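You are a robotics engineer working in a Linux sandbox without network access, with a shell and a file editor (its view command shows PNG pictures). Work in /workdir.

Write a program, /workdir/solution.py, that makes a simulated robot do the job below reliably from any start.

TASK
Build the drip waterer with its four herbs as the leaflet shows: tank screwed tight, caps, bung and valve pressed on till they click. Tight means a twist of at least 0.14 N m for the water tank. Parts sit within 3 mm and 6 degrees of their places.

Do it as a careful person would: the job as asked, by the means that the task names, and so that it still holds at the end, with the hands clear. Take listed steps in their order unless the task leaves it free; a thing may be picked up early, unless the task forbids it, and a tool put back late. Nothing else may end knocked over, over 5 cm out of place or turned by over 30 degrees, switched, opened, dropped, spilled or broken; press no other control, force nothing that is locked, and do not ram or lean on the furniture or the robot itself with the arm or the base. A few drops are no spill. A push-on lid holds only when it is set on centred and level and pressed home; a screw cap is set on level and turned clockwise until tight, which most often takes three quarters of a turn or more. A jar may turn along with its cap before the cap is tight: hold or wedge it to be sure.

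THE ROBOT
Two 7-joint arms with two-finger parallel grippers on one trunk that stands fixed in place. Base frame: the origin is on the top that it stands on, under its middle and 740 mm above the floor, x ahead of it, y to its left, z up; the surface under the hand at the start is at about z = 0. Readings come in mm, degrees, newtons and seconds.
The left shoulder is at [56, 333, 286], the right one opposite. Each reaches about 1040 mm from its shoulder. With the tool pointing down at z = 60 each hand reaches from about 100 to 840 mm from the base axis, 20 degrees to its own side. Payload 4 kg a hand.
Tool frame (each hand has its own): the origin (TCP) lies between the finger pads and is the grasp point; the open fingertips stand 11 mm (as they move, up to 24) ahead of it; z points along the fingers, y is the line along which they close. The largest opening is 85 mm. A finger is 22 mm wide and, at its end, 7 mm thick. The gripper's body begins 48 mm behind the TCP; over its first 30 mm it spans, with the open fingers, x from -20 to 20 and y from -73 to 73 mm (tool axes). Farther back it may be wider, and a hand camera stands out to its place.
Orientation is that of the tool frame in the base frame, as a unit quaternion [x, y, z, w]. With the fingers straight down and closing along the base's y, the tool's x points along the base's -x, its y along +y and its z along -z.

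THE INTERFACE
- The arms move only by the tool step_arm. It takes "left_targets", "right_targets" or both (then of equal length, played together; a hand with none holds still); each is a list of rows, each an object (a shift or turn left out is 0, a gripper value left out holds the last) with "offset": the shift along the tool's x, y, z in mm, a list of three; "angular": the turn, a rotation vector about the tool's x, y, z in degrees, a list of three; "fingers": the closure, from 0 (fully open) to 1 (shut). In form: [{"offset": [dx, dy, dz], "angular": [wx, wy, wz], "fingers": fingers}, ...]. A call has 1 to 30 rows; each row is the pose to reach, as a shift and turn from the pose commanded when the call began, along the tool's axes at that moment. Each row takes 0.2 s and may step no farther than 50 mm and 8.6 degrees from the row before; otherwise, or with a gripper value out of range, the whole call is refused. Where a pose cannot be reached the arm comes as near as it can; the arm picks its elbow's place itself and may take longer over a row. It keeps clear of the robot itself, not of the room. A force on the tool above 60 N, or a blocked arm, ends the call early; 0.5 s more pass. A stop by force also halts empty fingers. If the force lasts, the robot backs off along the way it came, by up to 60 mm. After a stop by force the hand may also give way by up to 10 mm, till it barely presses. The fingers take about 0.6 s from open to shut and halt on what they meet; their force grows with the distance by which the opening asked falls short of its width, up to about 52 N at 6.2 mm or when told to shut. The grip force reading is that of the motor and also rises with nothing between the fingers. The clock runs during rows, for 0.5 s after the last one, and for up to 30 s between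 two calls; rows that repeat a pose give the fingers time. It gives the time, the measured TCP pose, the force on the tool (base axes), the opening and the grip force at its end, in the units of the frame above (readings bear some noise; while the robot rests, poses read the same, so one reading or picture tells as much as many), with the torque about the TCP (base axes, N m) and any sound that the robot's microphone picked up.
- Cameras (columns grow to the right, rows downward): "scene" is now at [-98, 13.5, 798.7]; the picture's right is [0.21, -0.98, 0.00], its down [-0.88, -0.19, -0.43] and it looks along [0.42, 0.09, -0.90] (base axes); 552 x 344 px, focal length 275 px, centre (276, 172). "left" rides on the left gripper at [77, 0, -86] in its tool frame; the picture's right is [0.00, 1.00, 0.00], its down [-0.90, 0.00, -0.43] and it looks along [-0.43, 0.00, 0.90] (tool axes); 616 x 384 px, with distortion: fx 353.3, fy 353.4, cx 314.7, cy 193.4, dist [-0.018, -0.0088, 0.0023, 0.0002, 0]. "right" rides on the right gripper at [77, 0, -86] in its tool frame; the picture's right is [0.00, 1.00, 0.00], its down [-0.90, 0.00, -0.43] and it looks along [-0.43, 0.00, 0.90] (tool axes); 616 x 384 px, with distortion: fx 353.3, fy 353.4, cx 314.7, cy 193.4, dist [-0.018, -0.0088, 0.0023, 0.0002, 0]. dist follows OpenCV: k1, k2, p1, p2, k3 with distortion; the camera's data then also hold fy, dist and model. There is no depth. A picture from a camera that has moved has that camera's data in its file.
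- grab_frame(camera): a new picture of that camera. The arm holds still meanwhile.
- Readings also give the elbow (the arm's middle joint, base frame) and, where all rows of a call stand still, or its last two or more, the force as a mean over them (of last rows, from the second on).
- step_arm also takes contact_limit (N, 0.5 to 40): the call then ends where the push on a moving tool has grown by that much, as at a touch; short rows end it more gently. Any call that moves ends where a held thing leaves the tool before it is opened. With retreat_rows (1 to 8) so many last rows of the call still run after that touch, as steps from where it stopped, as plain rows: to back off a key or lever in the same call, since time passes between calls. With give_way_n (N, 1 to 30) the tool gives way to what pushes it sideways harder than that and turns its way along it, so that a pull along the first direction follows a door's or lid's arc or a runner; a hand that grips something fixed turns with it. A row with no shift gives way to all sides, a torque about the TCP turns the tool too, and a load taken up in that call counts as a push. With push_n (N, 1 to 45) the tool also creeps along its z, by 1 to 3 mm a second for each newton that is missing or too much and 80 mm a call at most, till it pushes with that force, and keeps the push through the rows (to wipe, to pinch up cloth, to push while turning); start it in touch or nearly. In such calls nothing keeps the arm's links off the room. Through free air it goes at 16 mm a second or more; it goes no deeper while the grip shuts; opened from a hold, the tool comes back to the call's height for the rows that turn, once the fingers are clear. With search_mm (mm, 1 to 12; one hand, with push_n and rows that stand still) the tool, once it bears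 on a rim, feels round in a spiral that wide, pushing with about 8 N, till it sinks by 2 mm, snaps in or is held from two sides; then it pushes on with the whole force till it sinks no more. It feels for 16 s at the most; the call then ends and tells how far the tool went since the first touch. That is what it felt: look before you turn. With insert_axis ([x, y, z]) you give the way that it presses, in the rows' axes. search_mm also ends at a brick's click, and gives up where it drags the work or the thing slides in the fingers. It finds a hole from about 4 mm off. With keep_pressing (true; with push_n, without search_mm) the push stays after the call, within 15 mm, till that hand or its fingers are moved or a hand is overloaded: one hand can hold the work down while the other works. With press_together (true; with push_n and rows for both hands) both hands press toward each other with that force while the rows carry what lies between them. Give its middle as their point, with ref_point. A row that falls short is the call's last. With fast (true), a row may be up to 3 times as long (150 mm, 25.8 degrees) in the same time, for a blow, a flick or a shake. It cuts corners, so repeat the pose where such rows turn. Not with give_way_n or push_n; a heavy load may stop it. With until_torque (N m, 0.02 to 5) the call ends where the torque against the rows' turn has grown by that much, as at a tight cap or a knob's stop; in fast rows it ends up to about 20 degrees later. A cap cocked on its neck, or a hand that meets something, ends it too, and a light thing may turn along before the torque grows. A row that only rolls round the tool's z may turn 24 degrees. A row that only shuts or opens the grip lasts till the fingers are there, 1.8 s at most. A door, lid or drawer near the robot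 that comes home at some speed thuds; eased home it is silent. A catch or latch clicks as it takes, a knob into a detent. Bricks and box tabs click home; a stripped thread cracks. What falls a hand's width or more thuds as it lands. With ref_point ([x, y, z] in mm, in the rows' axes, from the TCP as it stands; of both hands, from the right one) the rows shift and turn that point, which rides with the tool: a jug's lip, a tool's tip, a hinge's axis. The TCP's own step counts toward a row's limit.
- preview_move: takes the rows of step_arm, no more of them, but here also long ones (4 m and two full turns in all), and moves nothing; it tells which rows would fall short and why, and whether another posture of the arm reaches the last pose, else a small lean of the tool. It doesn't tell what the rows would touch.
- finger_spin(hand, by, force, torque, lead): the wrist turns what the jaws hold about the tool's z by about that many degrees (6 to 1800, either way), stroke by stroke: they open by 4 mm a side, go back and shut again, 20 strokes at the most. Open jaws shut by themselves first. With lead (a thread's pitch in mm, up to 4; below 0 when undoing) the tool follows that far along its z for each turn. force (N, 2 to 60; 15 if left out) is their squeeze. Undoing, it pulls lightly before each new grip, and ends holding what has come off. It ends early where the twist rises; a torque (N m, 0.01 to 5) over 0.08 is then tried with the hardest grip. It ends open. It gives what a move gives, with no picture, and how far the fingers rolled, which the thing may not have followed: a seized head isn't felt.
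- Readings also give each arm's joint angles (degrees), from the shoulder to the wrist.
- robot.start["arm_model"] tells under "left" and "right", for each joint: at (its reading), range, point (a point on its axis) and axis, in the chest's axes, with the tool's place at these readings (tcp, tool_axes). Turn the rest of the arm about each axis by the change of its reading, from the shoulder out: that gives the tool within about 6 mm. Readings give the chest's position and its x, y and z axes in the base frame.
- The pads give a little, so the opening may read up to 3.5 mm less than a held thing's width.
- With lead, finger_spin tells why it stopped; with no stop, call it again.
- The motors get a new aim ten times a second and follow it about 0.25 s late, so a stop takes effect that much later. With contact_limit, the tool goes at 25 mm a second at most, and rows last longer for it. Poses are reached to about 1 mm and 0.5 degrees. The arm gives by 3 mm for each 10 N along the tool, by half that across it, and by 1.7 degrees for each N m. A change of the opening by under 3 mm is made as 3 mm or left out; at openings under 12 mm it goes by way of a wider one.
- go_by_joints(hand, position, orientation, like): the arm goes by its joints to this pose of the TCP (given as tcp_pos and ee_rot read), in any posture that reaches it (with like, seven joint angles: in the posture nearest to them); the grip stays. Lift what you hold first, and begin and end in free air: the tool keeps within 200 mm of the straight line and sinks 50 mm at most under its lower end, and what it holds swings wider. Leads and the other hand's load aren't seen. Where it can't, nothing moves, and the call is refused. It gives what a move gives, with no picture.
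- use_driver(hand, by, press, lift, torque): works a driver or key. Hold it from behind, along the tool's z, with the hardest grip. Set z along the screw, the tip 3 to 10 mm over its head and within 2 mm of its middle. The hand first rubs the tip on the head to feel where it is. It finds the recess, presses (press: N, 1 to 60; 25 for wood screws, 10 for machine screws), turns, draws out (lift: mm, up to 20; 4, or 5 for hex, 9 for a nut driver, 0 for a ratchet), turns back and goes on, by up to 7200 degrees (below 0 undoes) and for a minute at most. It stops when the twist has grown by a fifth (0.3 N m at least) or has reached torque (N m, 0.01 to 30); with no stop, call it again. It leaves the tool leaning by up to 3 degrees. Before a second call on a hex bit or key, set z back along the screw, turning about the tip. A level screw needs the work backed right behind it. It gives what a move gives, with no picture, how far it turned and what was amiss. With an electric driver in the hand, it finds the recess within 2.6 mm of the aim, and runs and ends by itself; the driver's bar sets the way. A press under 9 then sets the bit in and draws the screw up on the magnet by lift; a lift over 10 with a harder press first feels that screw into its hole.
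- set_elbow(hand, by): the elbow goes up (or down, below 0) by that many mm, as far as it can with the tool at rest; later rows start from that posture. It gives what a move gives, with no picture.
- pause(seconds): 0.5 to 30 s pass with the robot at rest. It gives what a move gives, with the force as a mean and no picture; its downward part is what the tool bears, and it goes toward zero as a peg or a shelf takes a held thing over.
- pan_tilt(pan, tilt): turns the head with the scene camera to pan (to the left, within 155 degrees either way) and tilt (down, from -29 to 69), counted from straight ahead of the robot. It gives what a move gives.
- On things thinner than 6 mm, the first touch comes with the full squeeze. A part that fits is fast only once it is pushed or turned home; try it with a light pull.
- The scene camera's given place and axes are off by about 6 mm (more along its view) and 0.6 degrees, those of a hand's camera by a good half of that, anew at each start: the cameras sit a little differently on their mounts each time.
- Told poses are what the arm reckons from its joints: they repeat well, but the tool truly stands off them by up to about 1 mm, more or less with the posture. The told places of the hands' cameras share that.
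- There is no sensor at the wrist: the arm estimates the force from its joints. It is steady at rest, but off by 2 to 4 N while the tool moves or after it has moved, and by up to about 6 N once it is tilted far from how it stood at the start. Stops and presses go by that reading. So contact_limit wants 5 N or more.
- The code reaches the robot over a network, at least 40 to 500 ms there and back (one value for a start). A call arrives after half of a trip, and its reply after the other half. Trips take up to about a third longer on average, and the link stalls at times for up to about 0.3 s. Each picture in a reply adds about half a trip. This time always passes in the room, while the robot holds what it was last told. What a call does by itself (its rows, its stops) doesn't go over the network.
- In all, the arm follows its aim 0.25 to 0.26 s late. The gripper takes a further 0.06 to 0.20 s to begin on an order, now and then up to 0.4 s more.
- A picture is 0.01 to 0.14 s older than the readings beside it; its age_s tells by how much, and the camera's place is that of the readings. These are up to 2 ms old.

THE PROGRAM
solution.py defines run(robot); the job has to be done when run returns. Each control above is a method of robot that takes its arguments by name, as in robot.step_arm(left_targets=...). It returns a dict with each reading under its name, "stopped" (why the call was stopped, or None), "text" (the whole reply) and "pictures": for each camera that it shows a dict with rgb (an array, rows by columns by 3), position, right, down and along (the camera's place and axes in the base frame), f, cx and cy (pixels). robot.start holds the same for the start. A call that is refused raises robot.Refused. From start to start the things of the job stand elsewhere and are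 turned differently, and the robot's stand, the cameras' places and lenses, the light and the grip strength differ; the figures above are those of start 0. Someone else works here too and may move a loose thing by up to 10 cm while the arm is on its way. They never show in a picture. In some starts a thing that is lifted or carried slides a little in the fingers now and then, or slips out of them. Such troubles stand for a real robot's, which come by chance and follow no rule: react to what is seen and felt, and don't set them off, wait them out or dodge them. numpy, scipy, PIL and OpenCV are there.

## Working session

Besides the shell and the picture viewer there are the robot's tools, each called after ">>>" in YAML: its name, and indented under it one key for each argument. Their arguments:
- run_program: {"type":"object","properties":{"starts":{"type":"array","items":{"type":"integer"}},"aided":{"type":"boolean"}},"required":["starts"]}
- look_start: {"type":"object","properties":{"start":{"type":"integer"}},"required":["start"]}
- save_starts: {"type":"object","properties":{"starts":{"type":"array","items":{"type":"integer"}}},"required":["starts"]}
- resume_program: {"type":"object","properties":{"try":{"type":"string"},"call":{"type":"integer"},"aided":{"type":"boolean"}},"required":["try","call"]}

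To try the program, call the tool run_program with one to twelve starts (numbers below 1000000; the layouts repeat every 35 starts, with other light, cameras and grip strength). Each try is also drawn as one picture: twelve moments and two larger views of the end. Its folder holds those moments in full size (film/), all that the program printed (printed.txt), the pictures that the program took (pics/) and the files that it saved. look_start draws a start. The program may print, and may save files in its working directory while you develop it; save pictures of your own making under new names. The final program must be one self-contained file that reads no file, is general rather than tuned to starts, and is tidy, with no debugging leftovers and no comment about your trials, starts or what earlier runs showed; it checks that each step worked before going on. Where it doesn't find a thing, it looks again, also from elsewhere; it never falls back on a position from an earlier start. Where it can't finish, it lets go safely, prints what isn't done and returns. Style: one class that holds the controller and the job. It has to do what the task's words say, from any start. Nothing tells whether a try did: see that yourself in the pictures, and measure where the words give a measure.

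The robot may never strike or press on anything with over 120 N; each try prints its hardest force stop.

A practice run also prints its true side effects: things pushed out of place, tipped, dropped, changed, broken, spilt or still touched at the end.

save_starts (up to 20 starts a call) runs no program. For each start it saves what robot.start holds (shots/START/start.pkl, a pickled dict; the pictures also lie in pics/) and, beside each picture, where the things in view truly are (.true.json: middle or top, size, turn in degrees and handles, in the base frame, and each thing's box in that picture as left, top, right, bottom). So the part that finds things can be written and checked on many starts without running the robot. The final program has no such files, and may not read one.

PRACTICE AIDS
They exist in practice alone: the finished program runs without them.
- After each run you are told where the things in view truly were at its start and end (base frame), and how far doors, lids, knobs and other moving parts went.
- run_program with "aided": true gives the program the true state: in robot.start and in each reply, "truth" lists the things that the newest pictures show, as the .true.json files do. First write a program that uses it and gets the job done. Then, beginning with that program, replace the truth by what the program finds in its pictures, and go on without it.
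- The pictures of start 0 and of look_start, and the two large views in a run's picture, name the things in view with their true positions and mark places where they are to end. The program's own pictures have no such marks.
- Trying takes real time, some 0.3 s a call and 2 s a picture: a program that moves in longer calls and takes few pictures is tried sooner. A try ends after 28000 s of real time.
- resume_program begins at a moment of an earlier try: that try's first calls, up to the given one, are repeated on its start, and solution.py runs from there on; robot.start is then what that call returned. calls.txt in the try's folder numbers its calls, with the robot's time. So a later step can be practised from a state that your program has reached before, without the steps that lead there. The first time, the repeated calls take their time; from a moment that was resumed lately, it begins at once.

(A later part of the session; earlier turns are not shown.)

```bash
cd /workdir && cat src/c_see.py
```

```text
# ---------------------------------------------------------------------------- pictures

CHANNELS = {"light": (0.33, 0.34, 0.33), "black": (-0.5, -0.4, -0.1), "white": (0, 0, 1), "clear": (-1, 0, 1),
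            "red": (1, -1, 0), "clay": (1.5, -1.5, 0), "yellow": (0, 1, -1), "blue": (-1, 0, 1),
            "green": (-1, 1, 0), "metal": (0, 0, 0), "any": (0, 0, 0)}


def project(view, points):
    """Pixels of the points; those behind or far beside the camera land outside the picture."""
    local = apply(inverse(view.camera), points)
    x, y = np.clip(local[:, :2] / np.maximum(local[:, 2:], 5.0), -2, 2).T
    k1, k2, p1, p2 = view.distortion[:4]
    r2 = x * x + y * y
    gain = 1 + k1 * r2 + k2 * r2 * r2
    return np.c_[x * gain + 2 * p1 * x * y + p2 * (r2 + 2 * x * x),
                 y * gain + 2 * p2 * x * y + p1 * (r2 + 2 * y * y)] * view.focal + view.centre


def ground(view, pixels, z):
    """Where the pixels' rays meet the level z."""
    flat = (np.array(pixels, float).reshape(-1, 1, 2) - view.centre) / view.focal
    flat = cv2.undistortPoints(flat, np.eye(3), view.distortion)[:, 0]
    rays = np.c_[flat, np.ones(len(flat))] @ view.camera[:3, :3].T
    eye = view.camera[:3, 3]
    return eye + rays * (z - eye[2]) / np.minimum(rays[:, 2:], -0.05)


def framed(view, pixels, border=4):
    return np.all((pixels > border) & (pixels < np.array(view.rgb.shape[1::-1]) - 1 - border), axis=1)


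def in_sight(tools, points, opening):
    """The share of the points that a hand's camera would show past the fingers, for each tool pose."""
    local = apply(inverse(tools), points)
    rays = apply(inverse(CAMERA), local)
    shown = np.all(np.abs(rays[..., :2]) < rays[..., 2:] * [0.85, 0.52], axis=2)
    hand = gather([(np.eye(4), piece) for piece in fingers(opening) + HAND_BODY[:1]])
    return (shown & ~hidden(CAMERA[:3, 3], local.reshape(-1, 3), hand).reshape(shown.shape)).mean(1)


def sample(image, pixels):
    pixels = pixels.astype(np.float32)
    return cv2.remap(image, pixels[..., 0], pixels[..., 1], cv2.INTER_LINEAR, borderMode=cv2.BORDER_REPLICATE)


def outline(view, kind, pose, solids):
    """Points (in its own frame) on a thing's visible edges, their outward directions and colour channels."""
    form, eye = SHAPES[kind], view.camera[:3, 3]
    hulls, edges = [], []
    for piece in form.pieces:
        if apply(inverse(view.camera) @ pose, piece.points)[:, 2].min() < 15:
            continue
        pixels = project(view, apply(pose, piece.points))
        order = cv2.convexHull(pixels.astype(np.float32), returnPoints=False)[::-1, 0]
        hulls.append(pixels[order])
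        if piece.colour in CHANNELS:
            edges.append((piece.points[order], piece.points[np.roll(order, -1)], piece.colour, len(hulls) - 1))
    for edge in form.rims:
        if angle(pose[:3, :3] @ edge.normal, eye - apply(pose, edge.start)[0]) < 68:
            edges.append((edge.start, edge.end, edge.colour, -1))
    if not edges:
        return np.zeros((3, 0, 3))
    start, end = (np.vstack([edge[k] for edge in edges]) for k in (0, 1))
    channels = np.vstack([np.tile(CHANNELS[edge[2]], (len(edge[0]), 1)) for edge in edges])
    owner = np.concatenate([np.full(len(edge[0]), edge[3]) for edge in edges])
    lengths = np.linalg.norm(project(view, apply(pose, end)) - project(view, apply(pose, start)), axis=1)
    counts = np.clip(np.diff(np.r_[0, np.cumsum(lengths / 3).round()]), 0, 24).astype(int)
    index = np.repeat(np.arange(len(counts)), counts)
    share = (np.concatenate([np.arange(n) for n in counts]) + 0.5) / counts[index]
    points = start[index] + share[:, None] * (end - start)[index]
    placed = apply(pose, points)
    pixels = project(view, placed)
    along = unit(project(view, apply(pose, points + 0.01 * (end - start)[index])) - pixels)
    keep = framed(view, pixels) & ~hidden(eye, placed, solids, pad=1.5)
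    for number, hull in enumerate(hulls):
        sides = unit(np.roll(hull, -1, 0) - hull)
        depth = (pixels[:, None] - hull)[..., 0] * sides[:, 1] - (pixels[:, None] - hull)[..., 1] * sides[:, 0]
        keep &= (depth.min(1) < -1.5) | np.isin(owner[index], (number, -1))
    on_rim = keep & (owner[index] < 0)
    keep[on_rim] = ~hidden(eye, placed[on_rim] + unit(eye - placed[on_rim]), gather([(pose, p) for p in form.pieces]))
    return points[keep], np.c_[-along[:, 1], along[:, 0]][keep], channels[index][keep]


def edge_offsets(view, pixels, outward, channels, reach):
    """How far out along each direction the picture's edge lies, and how clear it is.

    An edge is a drop in the colour channel, or a strong change of any sort; with a channel of zeros, any change.
    """
    steps = np.arange(-np.ceil(reach) - 1, np.ceil(reach) + 1.1, 0.5)
    values = sample(view.logs, pixels[:, None] + steps[:, None] * outward[:, None])
    change = values[:, :-4] - values[:, 4:]
    drop = np.linalg.norm(change, axis=2) * np.where(channels.any(1), 0.3, 1)[:, None]
    drop = np.maximum(drop, (change * channels[:, None]).sum(2))
    best = np.argmax(np.minimum(drop, 0.3 * drop + 0.2) * np.exp(-0.5 * (steps[2:-2] / reach) ** 2), axis=1)
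    offsets, across = steps[2:-2][best], np.linspace(-2, 2, 9)
    for _ in range(2):
        colours = sample(view.rgb, pixels[:, None] + (offsets[:, None] + across)[..., None] * outward[:, None])
        change = colours[:, :1] - colours[:, -1:]
        inside = ((colours - colours[:, -1:]) * change).sum(2) / ((change ** 2).sum(2) + 1e-6)
        offsets = offsets + np.clip(0.5 * np.clip(inside, 0, 1).sum(1) - 2.25, -0.8, 0.8)
    return offsets, np.clip(drop[np.arange(len(best)), best] / 0.1 - 0.5, 0, 1)


def compare(view, solids, kind, poses, span):
    """How far a picture's edges lie from a thing's outline at the first pose, and how the others move that outline."""
    points, outward, channels = outline(view, kind, poses[0], solids)
    if not len(points):
        return None
    pixels, *nudged = (project(view, apply(pose, points)) for pose in poses)
    errors, clear = edge_offsets(view, pixels, outward, channels, span)
    return Record(errors=errors, clear=clear, moves=((nudged - pixels) * outward).sum(2).T)


def align(looks, kind, pose, spread, frame=None, reach=3.0):
    """Fits a thing's pose to the edges in pictures, given as (view, solids) pairs.

    spread: how far the pose may be off, along and about the axes of frame (by default level
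    axes at the thing's middle); reach: how many mm to look for the edges.  The result's
    support is the share of the visible outline that the pictures confirm.
    """
    if frame is None:
        frame = shift(*middle(kind, pose))
    spread, change, local, view = np.array(spread, float), np.zeros(6), inverse(frame) @ pose, looks[0][0]
    free, zoom = np.flatnonzero(spread), view.focal[0] / np.linalg.norm(frame[:3, 3] - view.camera[:3, 3])
    # One more unknown moves all edges outward alike, so that a slightly wrong size isn't read as distance.
    stiffness, reach = np.r_[spread[free], 0.1 + 0.1 * zoom] ** -2, max(2.5, reach * zoom)
    for span in np.r_[np.geomspace(reach, 2, 2 + int(np.log2(reach))), 1.5]:
        poses = [frame @ twist(change + nudge) @ local for nudge in np.r_[np.zeros((1, 6)), 0.01 * np.eye(6)[free]]]
        edges = join(compare(*look, kind, poses, span) for look in looks)
        if not edges:
            return Record(pose=pose, change=change, count=0, support=0.0)
        left, slopes = edges.errors, np.c_[edges.moves / 0.01, np.ones(len(edges.errors))]
        weight = edges.clear * min(1, 50 * len(looks) / len(left)) / (0.3 + 0.2 * zoom) ** 2
        for scale in np.array([4, 2, 1, 1]) * max(0.6, span / 5):
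            weights = weight / (1 + (left / scale) ** 2)
            normal = slopes.T @ (slopes * weights[:, None]) + np.diag(stiffness)
            step = np.linalg.solve(normal, slopes.T @ (edges.errors * weights) - np.r_[change[free], 0] * stiffness)
            left = edges.errors - slopes @ step
        change[free] += step[:-1]
    return Record(pose=frame @ twist(change) @ local, change=change, count=len(left),
                  support=((np.abs(left) < 1.2) & (edges.clear > 0.4)).sum() / max(len(left), 12))


def middle(kind, pose):
    return apply(pose, SHAPES[kind].points.max(0)[None] * UP / 2)[0]


def resting(kind, tilt, heading, x, y, level=0.0):
    """The pose of a thing that lies with its middle over (x, y)."""
    pose = turn(z=heading) @ turn(y=tilt)
    pose[:3, 3] = (np.array([x, y, 0.0]) - middle(kind, pose)) * [1, 1, 0]
    return shift(z=level - apply(pose, SHAPES[kind].points)[:, 2].min()) @ pose


def open_pixels(view, solids, bench=None):
    """Which pixels look at the bench top with no solid between; with the bench's pose, at this kit's bay."""
    rows, columns = view.rgb.shape[:2]
    spots = ground(view, grid(range(2, rows, 4), range(2, columns, 4))[:, ::-1], 2.0)
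    free = ~hidden(view.camera[:3, 3], spots, solids, pad=2.0)
    if bench is not None:
        spots = apply(inverse(bench), spots)[:, :2]
        free &= np.all((spots > BAY[0] - 10) & (spots < BAY[1] + 10), 1)
    return cv2.resize(cv2.erode(np.uint8(free).reshape(rows // 4, -1), np.ones((3, 3))), (columns, rows)) > 0


def from_above(view, image, xs, ys, z):
    """An image laid on the level z; what the picture doesn't show is 0."""
    pixels = project(view, grid(xs, ys, [z]))
    return sample(image, pixels.reshape(len(xs), len(ys), 2)) * framed(view, pixels, 1).reshape(len(xs), len(ys))


def evidence(view, valid, plate=False):
    """For each colour, how much every pixel speaks for it (1) or against it (-1); 0 where it isn't valid.

    plate: the pixels at which the ground is the grey base instead of wood.
    """
    warmth, tint = np.moveaxis(view.logs @ np.float32([[0.55, 0.83], [0.28, -1.38], [-0.83, 0.55]]), 2, 0)
    light = view.logs[..., 1]
    wood = valid & (warmth > 0.27) & (np.abs(tint) < 0.14)
    if wood.sum() > 2000:
        tint = tint - np.median(tint[wood])
    paleness = np.percentile(np.r_[warmth[valid & (np.abs(tint) < 0.14)], 0.5], 80) - warmth
    wood = (wood & (np.abs(tint) < 0.08)).astype(np.float32)

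    def nearby(values, usual):
        for size, weight in ((161, 0.002), (35, 0.03)):
            usual = (cv2.blur(values * wood, (size, size)) + weight * usual) / (cv2.blur(wood, (size, size)) + weight)
        return usual

    shade, pale = nearby(light, np.median(light)) - light, 1 - warmth / nearby(warmth, 0.5)
    plate = plate & (pale > 0.4)
    if plate.any():
        shade[plate] = np.median(light[plate]) - light[plate]
        pale[plate], paleness[plate] = np.maximum(-shade[plate], 0), 0
    plain = (0.17 - np.abs(tint)) / 0.05
    maps = {"red": [(tint - 0.42) / 0.15], "clay": [(tint - 0.1) / 0.06, (0.55 - tint) / 0.1],
            "yellow": [(warmth - 2.5 * tint - 1.15) / 0.2, (warmth - 0.6) / 0.15], "blue": [(-warmth - 0.17) / 0.12],
            "green": [(-tint - 0.16) / 0.08, (0.6 - warmth) / 0.1, (warmth + 0.55) / 0.1],
            "black": [(shade + 0.6 * pale - 0.55) / 0.2, (shade - 0.1) / 0.15, plain + 1],
            "plate": [(pale - 0.55) / 0.15, plain], "white": [(pale - 0.4) / 0.15, plain, (0.75 - shade) / 0.2],
            "clear": [(pale - 0.3) / 0.25, plain], "paper": [(paleness - 0.29) / 0.06], "hole": [(shade - 0.45) / 0.25]}
    maps = {colour: np.clip(np.min(parts, axis=0), -1, 1) * valid for colour, parts in maps.items()}
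    for colour in ("red", "yellow", "blue"):
        maps[colour] = np.maximum(maps[colour], -np.clip((view.rgb.max(2) - 18) / 20, 0, 1))
    clutter = np.max([maps[colour] for colour in maps if colour != "hole"] + [np.float32(0.3) * ~valid], axis=0)
    return {**maps, "soil": np.maximum(maps["black"], maps["green"]), "metal": maps["white"],
            "clutter": clutter, "valid": np.float32(valid)}


def stencils(view, kind, pose, origin, scale, size):
    """The thing's picture, as one mask for each of its colours."""
    def mask(points):
        pixels = (project(view, apply(pose, points)) - origin) * scale
        hull = cv2.convexHull((16 * (pixels - 0.5 * unit(pixels - pixels.mean(0)))).astype(np.int32))
        return cv2.fillConvexPoly(np.zeros((size, size), np.float32), hull, 1, shift=4)

    if kind == "tank" and pose[2, 2] > 0.9:
        # Upright, the clear tank shows only its rim and, through its mouth, its floor.
        outer, mouth, floor = (mask(circle(radius, z, 24)) for radius, z in ((30, 100), (26.3, 100), (27, 17.5)))
        return {"clear": outer - mouth, "green": mouth * floor}
    pieces, masks, covered = [piece for piece in SHAPES[kind].pieces if piece.colour], {}, 0
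    for piece in sorted(pieces, key=lambda piece: np.linalg.norm((pose @ piece.frame - view.camera)[:3, 3])):
        shown = mask(piece.points) * (1 - covered)
        masks[piece.colour], covered = masks.get(piece.colour, 0) + shown, covered + shown
    return masks


def match(view, maps, kind, poses, slack, size=64):
    """Slides a thing from the poses over the bench, by up to slack, to where its colours fit best."""
    centre = middle(kind, poses[0])
    scale = size * apply(inverse(view.camera), centre[None])[0, 2] / (2.6 * SHAPES[kind].size * view.focal[0])
    margin = int(size * slack / (2.6 * SHAPES[kind].size)) + 1
    pixel = project(view, centre[None])[0]
    origin = pixel - size / 2 / scale
    warp = np.c_[scale * np.eye(2), margin - scale * origin]
    colours = {piece.colour for piece in SHAPES[kind].pieces if piece.colour} | {"valid", "clutter"}
    crops = {colour: cv2.warpAffine(maps[colour], warp, (size + 2 * margin,) * 2) for colour in colours}
    best = None
    for pose in poses:
        masks = stencils(view, kind, pose, origin, scale, size)
        whole = sum(masks.values())
        ring = cv2.dilate(whole, np.ones((11, 11))) - cv2.dilate(whole, np.ones((5, 5)))
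        masks["clutter"] = -ring * whole.sum() / (ring.sum() + 1)
        scores = sum(cv2.matchTemplate(crops[colour], mask, cv2.TM_CCORR) for colour, mask in masks.items())
        row, column = np.unravel_index(np.argmax(scores), scores.shape)
        score = scores[row, column]
        if best is None or score > best.area * scale ** 2:
            move = ground(view, pixel + np.array([column - margin, row - margin]) / scale, centre[2])[0] - centre
            shown = (crops["valid"][row:row + size, column:column + size] * whole).sum() / (whole.sum() + 1)
            best = Record(kind=kind, pose=shift(*move) @ pose, area=score / scale ** 2,
                          quality=score / (whole.sum() + 1), shown=shown)
    return best


def recognise(view, maps, kind, x, y, slack, level=0.0):
    """The best of all the ways in which a thing can lie near (x, y)."""
    form, found = SHAPES[kind], []
    for tilt in form.rests:
        span = 360 if tilt % 180 else 90 if form.square else 1
        poses = [resting(kind, tilt, heading, x, y, level) for heading in range(0, span, 15)]
        pose = match(view, maps, kind, poses, slack).pose
        around = shift(*middle(kind, pose))
        poses = [around @ turn(z=by) @ inverse(around) @ pose for by in (range(-9, 10, 3) if span > 1 else [0])]
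        found.append(match(view, maps, kind, poses, 0.2 * form.size))
    return max(found, key=lambda each: each.area * (1.04 if each is found[0] else 1))


def settle(looks, maps, kind, pose):
    """Fits a thing on the bench to the edges in its pictures, from this pose and from all other ways to lie there.

    looks: (view, solids) pairs, the newest first; the older ones count where they still show the thing.
    """
    form, view, poses = SHAPES[kind], looks[0][0], [pose]
    for tilt in form.rests if len(form.rests) > 1 else ():
        for heading in range(0, 360 if tilt % 180 else 1, 20):
            guess = resting(kind, tilt, heading, *middle(kind, pose)[:2])
            poses.append(match(view, maps, kind, [guess], 0.8 * form.size).pose)
    fits = [align(looks[:1], kind, pose, [3, 3, 0, 0, 0, 6 * (form.square or abs(pose[2, 2]) < 0.9)], reach=4)
            for pose in poses]
    fits = sorted(fits, key=lambda fit: -fit.support)[:8]
    supports = [[fit.support for fit in fits]] + [
        [align([look], kind, fit.pose, [1, 1, 0, 0, 0, 1], reach=2).support for fit in fits] for look in looks[1:]]
    usual = [abs(angle(fit.pose[:3, 2], UP) - form.rests[0]) < 5 for fit in fits]
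    scores = np.mean([row for row in supports if max(row) > 0.6 or row is supports[0]], axis=0)
    return fits[np.argmax(scores + 0.08 * np.array(usual))]


def tumbled(kind, centre, pitch):
    """Poses of a thing with its middle at a point, at all tilts and headings in steps of pitch degrees."""
    turns = [turn(z=heading) @ turn(y=tilt) for tilt in range(0, 181, pitch)
             for heading in range(0, 360 if tilt % 180 or SHAPES[kind].square else 1, pitch)]
    return shift(*centre) @ np.array(turns) @ shift(*-middle(kind, np.eye(4)))


def meeting(eyes, points):
    """The point nearest to the rays from the eyes through the points; where they leave it open, near the points."""
    rays = unit(np.subtract(points, eyes))
    across = 1.001 * np.eye(3) - rays[:, :, None] * rays[:, None]
    return np.linalg.solve(across.sum(0), np.einsum("nij,nj->i", across, points))


def perch(looks, maps, kind, place):
    """Fits a thing that may lie at any tilt and height near a place to several pictures, each with its evidence."""
    views, size = [view for view, _ in looks], SHAPES[kind].size
    points = [middle(kind, match(*pair, kind, tumbled(kind, place, 30), size + 15).pose) for pair in zip(views, maps)]
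    poses = tumbled(kind, meeting([view.camera[:3, 3] for view in views], points), 18)
    areas = [sum(match(*pair, kind, [pose], 3).area for pair in zip(views, maps)) for pose in poses]
    fits = [align(looks, kind, pose, [4, 4, 4, 9, 9, 9], reach=5) for pose in poses[np.argsort(areas)[-12:]]]
    return max(fits, key=lambda fit: fit.support)


def patches(view, maps, kind):
    """Places on the bench where the picture has a patch of one of a thing's colours and of about its size."""
    form, found = SHAPES[kind], []
    for colour in dict.fromkeys(piece.colour for piece in form.pieces):
        mask = cv2.morphologyEx((maps[colour] > 0).astype(np.uint8), cv2.MORPH_OPEN, np.ones((2, 2)))
        _, _, stats, centres = cv2.connectedComponentsWithStats(mask)
        places = ground(view, centres, middle(kind, resting(kind, form.rests[0], 0, 0, 0))[2])
        areas = stats[:, 4] * (apply(inverse(view.camera), places)[:, 2] / view.focal[0] / form.size) ** 2
        found += [places[k] for k in np.argsort(-areas) if k and 0.13 < areas[k] < 5]
    return found


def erase(view, maps, kind, pose):
    """Takes the pixels that a thing explains out of the evidence."""
    covered = np.zeros(view.rgb.shape[:2], np.uint8)
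    for piece in SHAPES[kind].pieces:
        cv2.fillConvexPoly(covered, cv2.convexHull(project(view, apply(pose, piece.points)).astype(np.int32)), 1)
    covered = cv2.dilate(covered, np.ones((3, 3))) > 0
    for image in maps.values():
        image[covered] = 0


def sightings(view, maps, kinds, hints):
    """The parts of these kinds that a picture shows, at patches of their colours or near (kind, place) hints."""
    taken = []
    for seeds in (hints, []):
        seeds = seeds + [(kind, place) for kind in kinds for place in patches(view, maps, kind)]
        readings = [recognise(view, maps, kind, *place[:2], 0.7 * SHAPES[kind].size) for kind, place in seeds]
        for reading in sorted(readings, key=lambda each: -each.area * abs(each.quality)):
            found = match(view, maps, reading.kind, [reading.pose], 0)
            if found.shown > 0.6 and found.quality > 0.45:
                taken.append(found)
                erase(view, maps, found.kind, found.pose)
    return taken


def leaflet_edges(view, paper, poses, gap):
    """For each pose, the share of the leaflet's foot and sides that has paper on the inside only."""
    foot, sides = grid([0], np.linspace(-200, 200, 28), [0]), grid([0], [-210, 210], np.arange(10, 150, 15))
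    out = gap * np.sign(sides) * [0, 1, 0]
    inner = apply(LEANING, np.vstack([foot + gap * UP, sides - out]))
    outer = np.vstack([foot - [gap, 0, 0], apply(LEANING, sides + out)])
    pixels = [project(view, apply(poses, points).reshape(-1, 3)) for points in (inner, outer)]
    inside, outside = (sample(paper, each.reshape(len(poses), -1, 2)) for each in pixels)
    return (np.maximum(np.minimum(inside, -outside), 0) * framed(view, pixels[1]).reshape(inside.shape)).mean(1)


def same_turn(thing, pose):
    """Of the poses that look the same for a standing thing, the one nearest to its last."""
    if abs(pose[2, 2]) < 0.9 or thing.pose[2, 2] * pose[2, 2] < 0.9:
        return pose
    spin = untwist(inverse(pose) @ thing.pose)[5]
    return pose @ turn(z=90 * np.round(spin / 90) if SHAPES[thing.kind].square else spin)


def hollow(view, solids, at, radius):
    """How much darker a hole at this pose is than the face round it; 0 if it doesn't show."""
    inner, outer = (apply(at, circle(size, 0, 12)) for size in (0.5 * radius, radius + 2.2))
    if hidden(view.camera[:3, 3], outer, solids).any() or not framed(view, project(view, outer)).all():
        return 0.0
    return np.subtract(*(np.median(sample(view.logs[..., 1], project(view, ring)[None])) for ring in (outer, inner)))
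```

```bash
cd /workdir && cat src/d_arm.py src/e_look.py
```

```text
class Builder:
    """The controller of both arms, and the job."""

    def __init__(self, robot):
        self.robot = robot
        self.readings = dict(robot.start)
        self.arms = {hand: self.arm_model(hand) for hand in HANDS}
        self.things = []
        self.held = None
        self.heard = ""
        self.lost = []
        self.fumbled = None
        self.amiss = []
        self.random = np.random.default_rng(0)

    # ------------------------------------------------------------------- kinematics

    def arm_model(self, hand):
        model, chest = self.readings["arm_model"][hand], np.array(self.readings["chest position"]) * UP
        axes, tool = unit(np.array(model["axis"], float)), shift(*np.add(model["tcp"], chest))
        tool[:3, :3] = Rotation.from_matrix(np.transpose(model["tool_axes"])).as_matrix()
        arm = Record(hand=hand, at=np.array(model["at"]), axes=axes, points=np.add(model["point"], chest), tool=tool,
                     limits=np.array(model["range"], float), cross=np.array([np.cross(np.eye(3), a) for a in axes]),
                     mount=None, trust=0.0, parked=False)
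        arm.limits[:3] = [-155, 155], [-55, 126], [-155, 155]  # beyond these, the robot may pick another posture
        straight, points, axes = (value[0] for value in self.forward(arm, np.zeros((1, 7))))
        arm.straight, arm.signs = straight[:3, :3], np.sign(axes[range(7), [2, 1, 2, 1, 2, 1, 2]])
        arm.shoulder = np.r_[points[0, :2], points[1, 2]]
        arm.lengths = np.diff([points[1, 2], points[3, 2], points[5, 2], straight[2, 3]])
        arm.column = [lathe([(0, 48), (230, 48)], at=shift(*points[0, :2])),
                      lathe([(200, 70), (340, 70)], at=shift(*points[0, :2]))]
        return arm

    @staticmethod
    def forward(arm, joints):
        """Tool poses, and the joints' points and axes, for rows of joint angles."""
        angles = np.radians(joints - arm.at)[:, :, None, None]
        turns = np.eye(3) + np.sin(angles) * arm.cross + (1 - np.cos(angles)) * (arm.cross @ arm.cross)
        pose, points, axes = np.tile(np.eye(4), (len(joints), 1, 1)), [], []
        for k in range(7):
            points.append(pose[:, :3, :3] @ arm.points[k] + pose[:, :3, 3])
            axes.append(pose[:, :3, :3] @ arm.axes[k])
            pose[:, :3, :3] = pose[:, :3, :3] @ turns[:, k]
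            pose[:, :3, 3] = points[k] - pose[:, :3, :3] @ arm.points[k]
        return pose @ arm.tool, np.stack(points, 1), np.stack(axes, 1)

    def follow(self, arm, joints, tools, rounds=5):
        """Moves the joints by the least amount to the tool poses; also tells which get there."""
        for _ in range(rounds):
            now, points, axes = self.forward(arm, joints)
            spin = tools[:, :3, :3] @ now[:, :3, :3].transpose(0, 2, 1)
            error = np.c_[(tools - now)[:, :3, 3] / 1000, (spin - spin.transpose(0, 2, 1))[:, [2, 0, 1], [1, 2, 0]] / 2]
            slopes = np.concatenate([np.cross(axes, now[:, None, :3, 3] - points) / 1000, axes], 2)
            square = slopes.transpose(0, 2, 1) @ slopes + 1e-5 * np.eye(6)
            step = np.degrees(slopes @ np.linalg.solve(square, error[..., None]))[..., 0]
            joints = joints + step * np.minimum(1, 20 / (np.abs(step).max(1, keepdims=True) + 1e-9))
        spare = np.minimum(joints - arm.limits[:, 0], arm.limits[:, 1] - joints)
        return joints, (np.abs(error).max(1) < 1e-3) & np.all(spare > [6, 4, 6, 2.5, 6, 4, 6], 1) & (joints[:, 3] > 16)

    def postures(self, arm, tools):
        """Joint angles that reach the tool poses, with the elbow swung to many places, and each one's pose."""
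        upper, fore, hand = arm.lengths
        reach = tools[:, :3, 3] - hand * tools[:, :3, 2] - arm.shoulder
        bends = ((reach ** 2).sum(1) - upper ** 2 - fore ** 2) / (2 * upper * fore)
        pairs = grid(np.flatnonzero((bends > -0.85) & (bends < 0.97)), np.arange(-90, 91, 18))
        index, swing = pairs[:, 0], np.radians(pairs[:, 1:])
        bend, out = np.arccos(bends[index, None]), unit(reach[index])
        high = unit(UP - out * out[:, 2:])
        high = np.cos(swing) * high + np.sin(swing) * np.cross(out, high)
        lift = np.arctan2(fore * np.sin(bend), upper + fore * np.cos(bend))
        frames = [np.stack([np.sin(a) * out - np.cos(a) * high, np.cross(high, out),
                            np.cos(a) * out + np.sin(a) * high], 2) for a in (lift, lift - bend)]
        wrist = frames[1].transpose(0, 2, 1) @ tools[index, :3, :3] @ arm.straight.T
        seeds = np.vstack([np.c_[a, bend, b] for a in zyz(frames[0]) for b in zyz(wrist)])
        index = np.tile(index, 4)
        joints, good = self.follow(arm, (np.degrees(seeds) * arm.signs + 180) % 360 - 180, tools[index], 4)
        return joints[good], index[good]

    # --------------------------------------------------------------------- readings

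    def joints(self, arm):
        return np.array(self.readings[arm.hand + "_joint angles"], float)

    def tool(self, arm):
        pose = shift(*self.readings[arm.hand + "_tcp_pos"])
        pose[:3, :3] = Rotation.from_quat(self.readings[arm.hand + "_ee_rot"]).as_matrix()
        return pose

    def opening(self, arm):
        return float(np.clip(self.readings[arm.hand + "_opening"], 0, 85))

    def other(self, arm):
        return self.arms[HANDS[arm.hand == HANDS[0]]]

    # ------------------------------------------------------------------- free space

    def links(self, arm, joints):
        """The upper arm and the forearm."""
        points = self.forward(arm, joints[None])[1][0]
        pieces = []
        for start, end, radius in ((points[1], points[3], 68), (points[3], points[5], 62)):
            at = shift(*start) @ turn(*angle(UP, end - start) * unit(np.cross(UP, end - start)))
            pieces.append(lathe([(-50, radius), (np.linalg.norm(end - start) + 50, radius)], at=at, sides=8))
        return pieces

    def solids(self, arm=None, without=(), seeing=False, now=True):
        """What is in the way of an arm or a camera: now, or else once the other arm is parked."""
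        placed = [(thing.pose, piece) for thing in self.things if thing.state != ("unseen" if seeing else "held")
                  and not any(thing is skipped for skipped in without) for piece in SHAPES[thing.kind].pieces]
        placed += [(np.eye(4), piece) for piece in (MAST if seeing else MAST + HEAD_ROOM)]
        for each in self.arms.values():
            placed += [(np.eye(4), piece) for piece in each.column]
            if seeing or each is not arm:
                placed += [(np.eye(4), piece) for piece in self.links(each, self.joints(each) if now else PARKED)]
            if seeing or (now and each is not arm):
                body = HAND_BODY[:1] if each is arm else HAND_BODY
                placed += [(self.tool(each), piece) for piece in body + fingers(self.opening(each))]
        return gather(placed)

    @staticmethod
    def hand_balls(opening, cargo=None):
        """Balls that fill the hand and what it carries, a (kind, pose in the tool) pair."""
        centres, radii = balls(fingers(opening) + HAND_BODY)
        if cargo is None:
            return centres, radii
        inner, sizes = balls(SHAPES[cargo[0]].pieces)
        return np.vstack([centres, apply(cargo[1], inner)]), np.r_[radii, sizes]

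    @staticmethod
    def hand_gaps(tools, hand, solids):
        """Room between the hand, at each tool pose, and each of the solids near it."""
        centres, radii = hand
        size = (np.linalg.norm(centres + 110 * UP, axis=1) + radii).max()
        near = (gaps(apply(tools, -110 * UP[None]), np.array([size]), solids) < 40).any(0)
        near[0] = True
        return gaps(apply(tools, centres), radii, Record(**{key: part[near] for key, part in vars(solids).items()}))

    def arm_gaps(self, arm, joints, solids):
        """The least room between the links and the solids, or between the hand and its own upper arm."""
        tools, points, _ = self.forward(arm, joints)
        shoulder, elbow, wrist = points[:, 1, None], points[:, 3, None], points[:, 5, None]
        upper = shoulder + np.array([0.45, 0.65, 0.85, 1])[:, None] * (elbow - shoulder)
        fore = elbow + np.array([0.2, 0.4, 0.6, 0.8, 1])[:, None] * (wrist - elbow)
        room = gaps(np.concatenate([upper, fore], 1), np.array([55, 55, 68, 74, 66, 52, 50, 58, 64.0]), solids).min(1)
        hand = apply(tools, np.array([[0, 0, -10], [0, 0, -80], [55, 0, -120], [0, 0, -190.0]]))
        own = np.linalg.norm(hand[:, :, None] - upper[:, None], axis=3).min((1, 2)) - 125
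        return np.minimum(room, own)

    def options(self, arm, starts, ends, hands, solids, near=0.5, then=np.eye(4)):
        """Postures for straight moves from the start poses to the end poses, with their costs in seconds.

        hands: the hand's balls on the way and at the end; then: a further move that the arm has to be able to make.
        """
        steps = [(starts, hands[0], 8.0), (0.6 * starts + 0.4 * ends, hands[0], near),
                 (0.25 * starts + 0.75 * ends, hands[0], near), (ends, hands[0], near), (ends, hands[1], near)]
        alive, cost = np.arange(len(starts)), np.zeros(len(starts))
        for tools, hand, least in steps[::-1]:
            if len(alive):
                room = self.hand_gaps(tools[alive], hand, solids)
                cost[alive] += 2 * np.exp(-np.maximum(room[:, 1:], 0) / 6).sum(1)
                alive = alive[room.min(1) > least]
        first, index = self.postures(arm, starts[alive])
        index = alive[index]
        last, good = self.follow(arm, first, ends[index], 4)
        beyond, fine = self.follow(arm, last, then @ ends[index], 3)
        first, last, beyond, index = (values[good & fine] for values in (first, last, beyond, index))
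        if not len(index):
            return None
        room = np.minimum(self.arm_gaps(arm, first, solids), self.arm_gaps(arm, last, solids))
        spare = np.min([np.minimum(q - arm.limits[:, 0], arm.limits[:, 1] - q) for q in (first, last, beyond)], axis=0)
        cost = (cost[index] + 20 * np.exp(-room / 25) + (8 * np.exp(-spare / [12, 6, 12, 3, 12, 6, 12])).sum(1)
                + np.exp(-np.minimum(np.abs(first), np.abs(last))[:, [1, 5]] / 10) @ [4, 12]
                + np.abs(last - first).max(1) / 8)
        good = room > 12
        return Record(joints=first[good], index=index[good], cost=cost[good]) if good.any() else None

    @staticmethod
    def duration(a, b):
        return cdist(np.atleast_2d(a), np.atleast_2d(b), "chebyshev") / 20

    def route(self, arm, goal):
        """Joint angles to pass on a free way from here to the goal, or None."""
        solids = self.solids(arm)
        cargo = (self.held.thing.kind, self.held.grip) if self.held and self.held.arm is arm else None
        hand = self.hand_balls(self.opening(arm), cargo)

        def room(joints):
            tools = self.forward(arm, joints)[0]
            free = np.minimum(self.hand_gaps(tools, hand, solids).min(1), self.arm_gaps(arm, joints, solids))
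            return np.minimum(free, tools[:, 0, 3] - self.one("bench").pose[0, 3] - BAY[0, 0]) if cargo else free

        def passable(a, b):
            tcp = self.forward(arm, np.linspace(a, b, 9))[0][:, :3, 3]
            length = max(np.linalg.norm(np.diff(tcp, axis=0), axis=1).sum(), 4 * np.abs(b - a).max())
            joints = np.linspace(a, b, 3 + int(length / 14))
            from_ends = np.abs(joints[:, None] - ends).max(2)
            needed = np.minimum(16, (at_ends - 1 + 0.7 * from_ends).min(1))
            return all(np.all(room(joints[k::3]) > needed[k::3]) for k in (1, 0, 2))

        ends = np.array([self.joints(arm), goal])
        at_ends, tools, nodes, raised = room(ends), self.forward(arm, ends)[0], [ends], ends
        for height in (50, 110, 180, 260):
            raised, good = self.follow(arm, raised, shift(z=height) @ tools, 6)
            nodes.append(raised[good])
        nodes, verdicts = np.vstack(nodes), {}
        for scatter in (0, 10, 20, 30, 45, 15, 60):
            if scatter:
                share = np.clip(self.random.uniform(-0.4, 1.4, (80, 1)), 0, 1)
                extra = ends[0] + share * (ends[1] - ends[0]) + self.random.normal(0, scatter, (80, 7))
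                extra = np.clip(extra, arm.limits[:, 0] + 10, arm.limits[:, 1] - 10)
                nodes = np.vstack([nodes, extra[room(extra) > 30][:24]])
            times = self.duration(nodes, nodes) + cdist(nodes, nodes) / 200 + 1
            for (a, b), verdict in verdicts.items():
                times[a, b] = times[b, a] = times[a, b] * verdict
            for _ in range(40):
                before = dijkstra(times, indices=0, return_predecessors=True)[1]
                if before[1] < 0:
                    break
                path = [1]
                while path[0]:
                    path.insert(0, before[path[0]])
                for a, b in zip(path, path[1:]):
                    if (a, b) not in verdicts:
                        verdicts[a, b] = passable(nodes[a], nodes[b])
                    if not verdicts[a, b]:
                        times[a, b] = times[b, a] = 0
                        break
                else:
                    return nodes[path[1:]]
        return None

    # ----------------------------------------------------------------------- motion

    def command(self, name, **arguments):
        """Calls the robot, keeps the readings and notices when a held part has gone."""
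        reply = getattr(self.robot, name)(**arguments)
        self.readings.update(reply)
        self.heard += reply.get("heard") or ""
        if self.held:
            arm, thing = self.held.arm, self.held.thing
            thing.pose = self.tool(arm) @ self.held.grip
            if self.opening(arm) < self.held.width - 3.4 or "left the tool" in (reply.get("stopped") or ""):
                self.forget(thing)
                self.held, self.fumbled, form = None, arm, SHAPES[thing.kind]
                form.rests, form.falls = form.rests + form.falls, ()
                raise RuntimeError(f"the {thing.kind} slipped out of the fingers")
        return reply

    def glide(self, arm, *goals, pace=30.0, opening=None, **limits):
        """Moves the tool straight to each pose in turn, by up to pace mm a row."""
        moves = [np.zeros(6)]
        for goal in goals:
            move = untwist(inverse(self.tool(arm)) @ goal)
            way = move - moves[-1]
            count = int(max(np.linalg.norm(way[:3]) / pace, np.linalg.norm(way[3:]) / 6)) + 1
            moves += list(np.linspace(moves[-1], move, count + 1)[1:])
        grip = {} if opening is None else {"fingers": float(np.clip(1 - opening / 85, 0, 1))}
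        rows = [{"offset": list(move[:3]), "angular": list(move[3:]), **grip} for move in moves[1:]]
        return self.command("step_arm", **{arm.hand + "_targets": rows}, **limits)

    def set_fingers(self, arm, opening):
        rows = [{"fingers": float(np.clip(1 - opening / 85, 0, 1))}] * 2
        return self.command("step_arm", **{arm.hand + "_targets": rows})

    def swing(self, arm, goal, stride=140):
        """Moves straight in the joints, in short pieces, as only their ends are sure to lie on that line.

        Tells whether the arm got there; if it meets something, it goes back by a piece.
        """
        def go(joints):
            tool = self.forward(arm, joints[None])[0][0]
            return self.command("go_by_joints", hand=arm.hand, position=list(tool[:3, 3]), like=list(joints),
                                orientation=list(Rotation.from_matrix(tool[:3, :3]).as_quat()))["stopped"]

        start = self.joints(arm)
        tcp = self.forward(arm, np.linspace(start, goal, 11))[0][:, :3, 3]
        length = np.linalg.norm(np.diff(tcp, axis=0), axis=1).sum() / (2 if tcp[:, 2].min() > 400 else 1)
        line = np.linspace(start, goal, int(max(length, 2 * np.abs(goal - start).max()) / stride) + 2)
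        for last, joints in zip(line, line[1:]):
            try:
                if go(joints):
                    go(last)
                    return False
            except self.robot.Refused:
                if stride < 30 or not self.swing(arm, joints, stride / 2.5):
                    return False
            if np.abs(np.subtract(*self.forward(arm, np.array([joints, self.joints(arm)]))[1])).max() > 60:
                return False
        return True

    def travel(self, arm, choices):
        """Goes to the cheapest of the postures that has a free way to it; tells which, or None."""
        goals, costs = choices.joints, choices.cost.copy()
        for _ in range(5):
            best = np.argmin(costs)
            if np.isinf(costs[best]):
                break
            way = self.route(arm, goals[best])
            if way is not None and all(self.swing(arm, joints) for joints in way):
                return best
            costs[np.abs(goals - goals[best]).max(1) < 35] += np.inf if way is None else 10
        return None

    def park(self, arm):
        """Raises the arm over its own shoulder, where it is out of the other's way."""
        goals = np.array([PARKED + [pan, 0, 0, 0, 0, 0, roll] for pan in (0, -15, 15) for roll in range(-135, 136, 45)])
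        room = self.hand_gaps(self.forward(arm, goals)[0], self.hand_balls(85), self.solids(arm)).min(1)
        costs = np.where(room > 20, np.abs(goals - self.joints(arm))[:, 6] / 20 + np.abs(goals[:, 0]), np.inf)
        arm.parked = self.travel(arm, Record(joints=goals, cost=costs)) is not None

    def handover(self, arm):
        """What it costs to work with this arm next."""
        return 12 * (not self.other(arm).parked)

    def engage(self, arm):
        """Makes an arm the working one, with the other parked."""
        if not self.other(arm).parked:
            self.park(self.other(arm))
        arm.parked = False

    # ---------------------------------------------------------------------- looking

    def one(self, kind):
        found = [thing for thing in self.things if thing.kind == kind]
        return min(found, key=lambda thing: thing.state == "loose", default=None)

    def add(self, kind, pose, state):
        self.things.append(Record(kind=kind, pose=pose, state=state, parent=None, perched=False, range=1000.0,
                                  quality=1.0, looks=[], misses=dict.fromkeys(HANDS, 0)))
        return self.things[-1]

    def forget(self, *gone):
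        self.things = [thing for thing in self.things if not any(thing is each for each in gone)]
        self.lost += gone

    def picture(self, arm=None):
        """A new picture from a hand's camera, or else from the head's."""
        name = arm.hand if arm else "scene"
        shot = self.robot.grab_frame(camera=name)["pictures"][name]
        camera = shift(*shot["position"])
        camera[:3, :3] = Rotation.from_matrix(np.c_[shot["right"], shot["down"], shot["along"]]).as_matrix()
        rgb = cv2.GaussianBlur(shot["rgb"].astype(np.float32), (0, 0), 0.6)
        view = Record(arm=arm, camera=camera, rgb=rgb, logs=np.log(rgb + 8),
                      focal=np.array([shot["f"], shot.get("fy", shot["f"])]), centre=np.array([shot["cx"], shot["cy"]]),
                      distortion=np.array(shot.get("dist", np.zeros(5)), float))
        if arm:
            self.calibrate(view)
        return view

    def calibrate(self, view):
        """Corrects a hand camera's place by where the open fingers show in its pictures."""
        arm, tool = view.arm, self.tool(view.arm)
        if arm.mount is None:
            arm.mount = inverse(tool) @ view.camera
        if arm.trust < 0.93 and self.opening(arm) > 84.5:
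            looks = [(view, gather([(np.eye(4), MAST[0])]))]
            fit = align(looks, "open hand", tool, [3, 3, 3, 0, 0, 0.3], tool, reach=7)
            if fit.support > max(0.6, arm.trust):
                arm.mount, arm.trust = inverse(fit.pose) @ view.camera, fit.support
        view.camera = tool @ arm.mount

    def find_bench(self):
        """Finds the bench's far right corner, where the wood ends against the walls."""
        pitch, depth = 5, 800
        xs, ys = np.arange(-450, 1100, pitch), np.arange(-1500, 600, pitch)
        close = (np.abs(xs - 200) < 250)[:, None] & (np.abs(ys) < 420)
        wood = np.zeros((len(xs), len(ys)))
        pan = self.readings["head pan, tilt"][0]
        for aim in (pan - 35, pan):
            self.command("pan_tilt", pan=aim, tilt=62)
            view = self.picture()
            shown = from_above(view, open_pixels(view, self.solids(seeing=True)).astype(np.float32), xs, ys, 0) > 0.9
            warmth = from_above(view, view.logs[..., 0] - view.logs[..., 1], xs, ys, 0)
            usual = np.percentile(warmth[shown & close], 60) if (shown & close).any() else 0.3
            wood += shown * np.clip(warmth - usual + 0.055, -0.04, 0.04)
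        total = np.cumsum(np.cumsum(wood[:, ::-1], 1)[:, ::-1], 0)
        inside = total[depth // pitch:] - total[:-depth // pitch]
        row, column = np.unravel_index(np.argmax(inside), inside.shape)
        self.add("bench", shift(xs[row] + depth, ys[column]), "fixed")

    def viewpoints(self, arm, target, distances, avoid, now):
        """Postures in which the arm's camera shows the target well."""
        cameras = np.array([shift(*target) @ turn(z=bearing) @ turn(y=lean) @ shift(z=distance) @ turn(z=yaw - bearing)
                            @ turn(x=172) for distance in distances for lean in (0, 20, 38)
                            for bearing in (range(0, 360, 60) if lean else [0]) for yaw in range(0, 360, 45)])
        tools, rays = cameras @ inverse(CAMERA), cameras[:, :3, 3] - target
        blocking = self.solids(arm, self.of_state("unseen") + [self.one("base")], now=now)
        sight = gaps(target + np.linspace(0.2, 1, 14)[:, None] * rays[:, None], np.zeros(14), blocking).min(1)
        keep = (tools[:, 2, 2] < -0.5) & (tools[:, 0, 3] > -40) & (sight > min(8, sight.max() - 1))
        tools, rays, hand = tools[keep], rays[keep], self.hand_balls(85)
        found = self.options(arm, tools, tools, (hand, hand), self.solids(arm, now=now), near=15)
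        if found:
            extra = angle(rays, UP) / 8 + np.maximum(0, 150 - tools[:, 2, 3]) / 2
            for tool in avoid:
                extra += np.maximum(0, 100 - angle(tools[:, :3, 1], tool[:3, 1])) / 4
                extra += np.maximum(0, 30 - angle(rays, (tool @ CAMERA)[:3, 3] - target))
            found.cost += extra[found.index] + self.duration(self.joints(arm), found.joints)[0]
        return found

    def look_at(self, target, distances, arm=None, avoid=()):
        """Takes a picture of a point with the arm that does it best, not from the tool poses to avoid."""
        target = np.array(target, float)
        arms = [arm]
        if arm is None:
            costs = [(self.viewpoints(each, target, distances, avoid, False), each) for each in self.arms.values()]
            costs = [(found.cost.min() + self.handover(each), each) for found, each in costs if found]
            arms = [each for _, each in sorted(costs, key=lambda pair: pair[0])]
        for each in arms:
            self.engage(each)
            found = self.viewpoints(each, target, distances, avoid, True)
            if found and self.travel(each, found) is not None:
                return self.picture(each)
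        return None

    def sweep(self, cells, centre, distances, radius=190):
        """Yields pictures until every cell of the bench top has been in one, or can't be seen."""
        while len(cells):
            crowd = (cdist(cells, cells) < radius).sum(1)
            target = cells[np.argmax(crowd - np.linalg.norm(cells - centre, axis=1) / 12)]
            view = self.look_at(target, distances)
            done = np.linalg.norm(cells - target, axis=1) < 45
            if view:
                eye, solids = view.camera[:3, 3], self.solids(view.arm, self.of_state("loose"), seeing=True)
                done |= (framed(view, project(view, cells), 30) & ~hidden(eye, cells + 20 * UP, solids, pad=12)
                         & (angle(eye - cells, UP) < 45))
                yield view
            cells = cells[~done]

    def of_state(self, *states):
        return [thing for thing in self.things if thing.state in states]

    def bay_cells(self, pitch=40, level=0.0):
        """Free points at a level all over the bench top between the right wall and the neighbouring kit."""
        cells = grid(*(np.arange(low + pitch / 2, high, pitch) for low, high in BAY.T), [level])
        cells = apply(self.one("bench").pose, cells)
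        solids = self.solids(without=self.of_state("unseen", "loose"), now=False)
        return cells[gaps(cells[:, None] + 22 * UP, np.zeros(1), solids).min(1) > 15]
```

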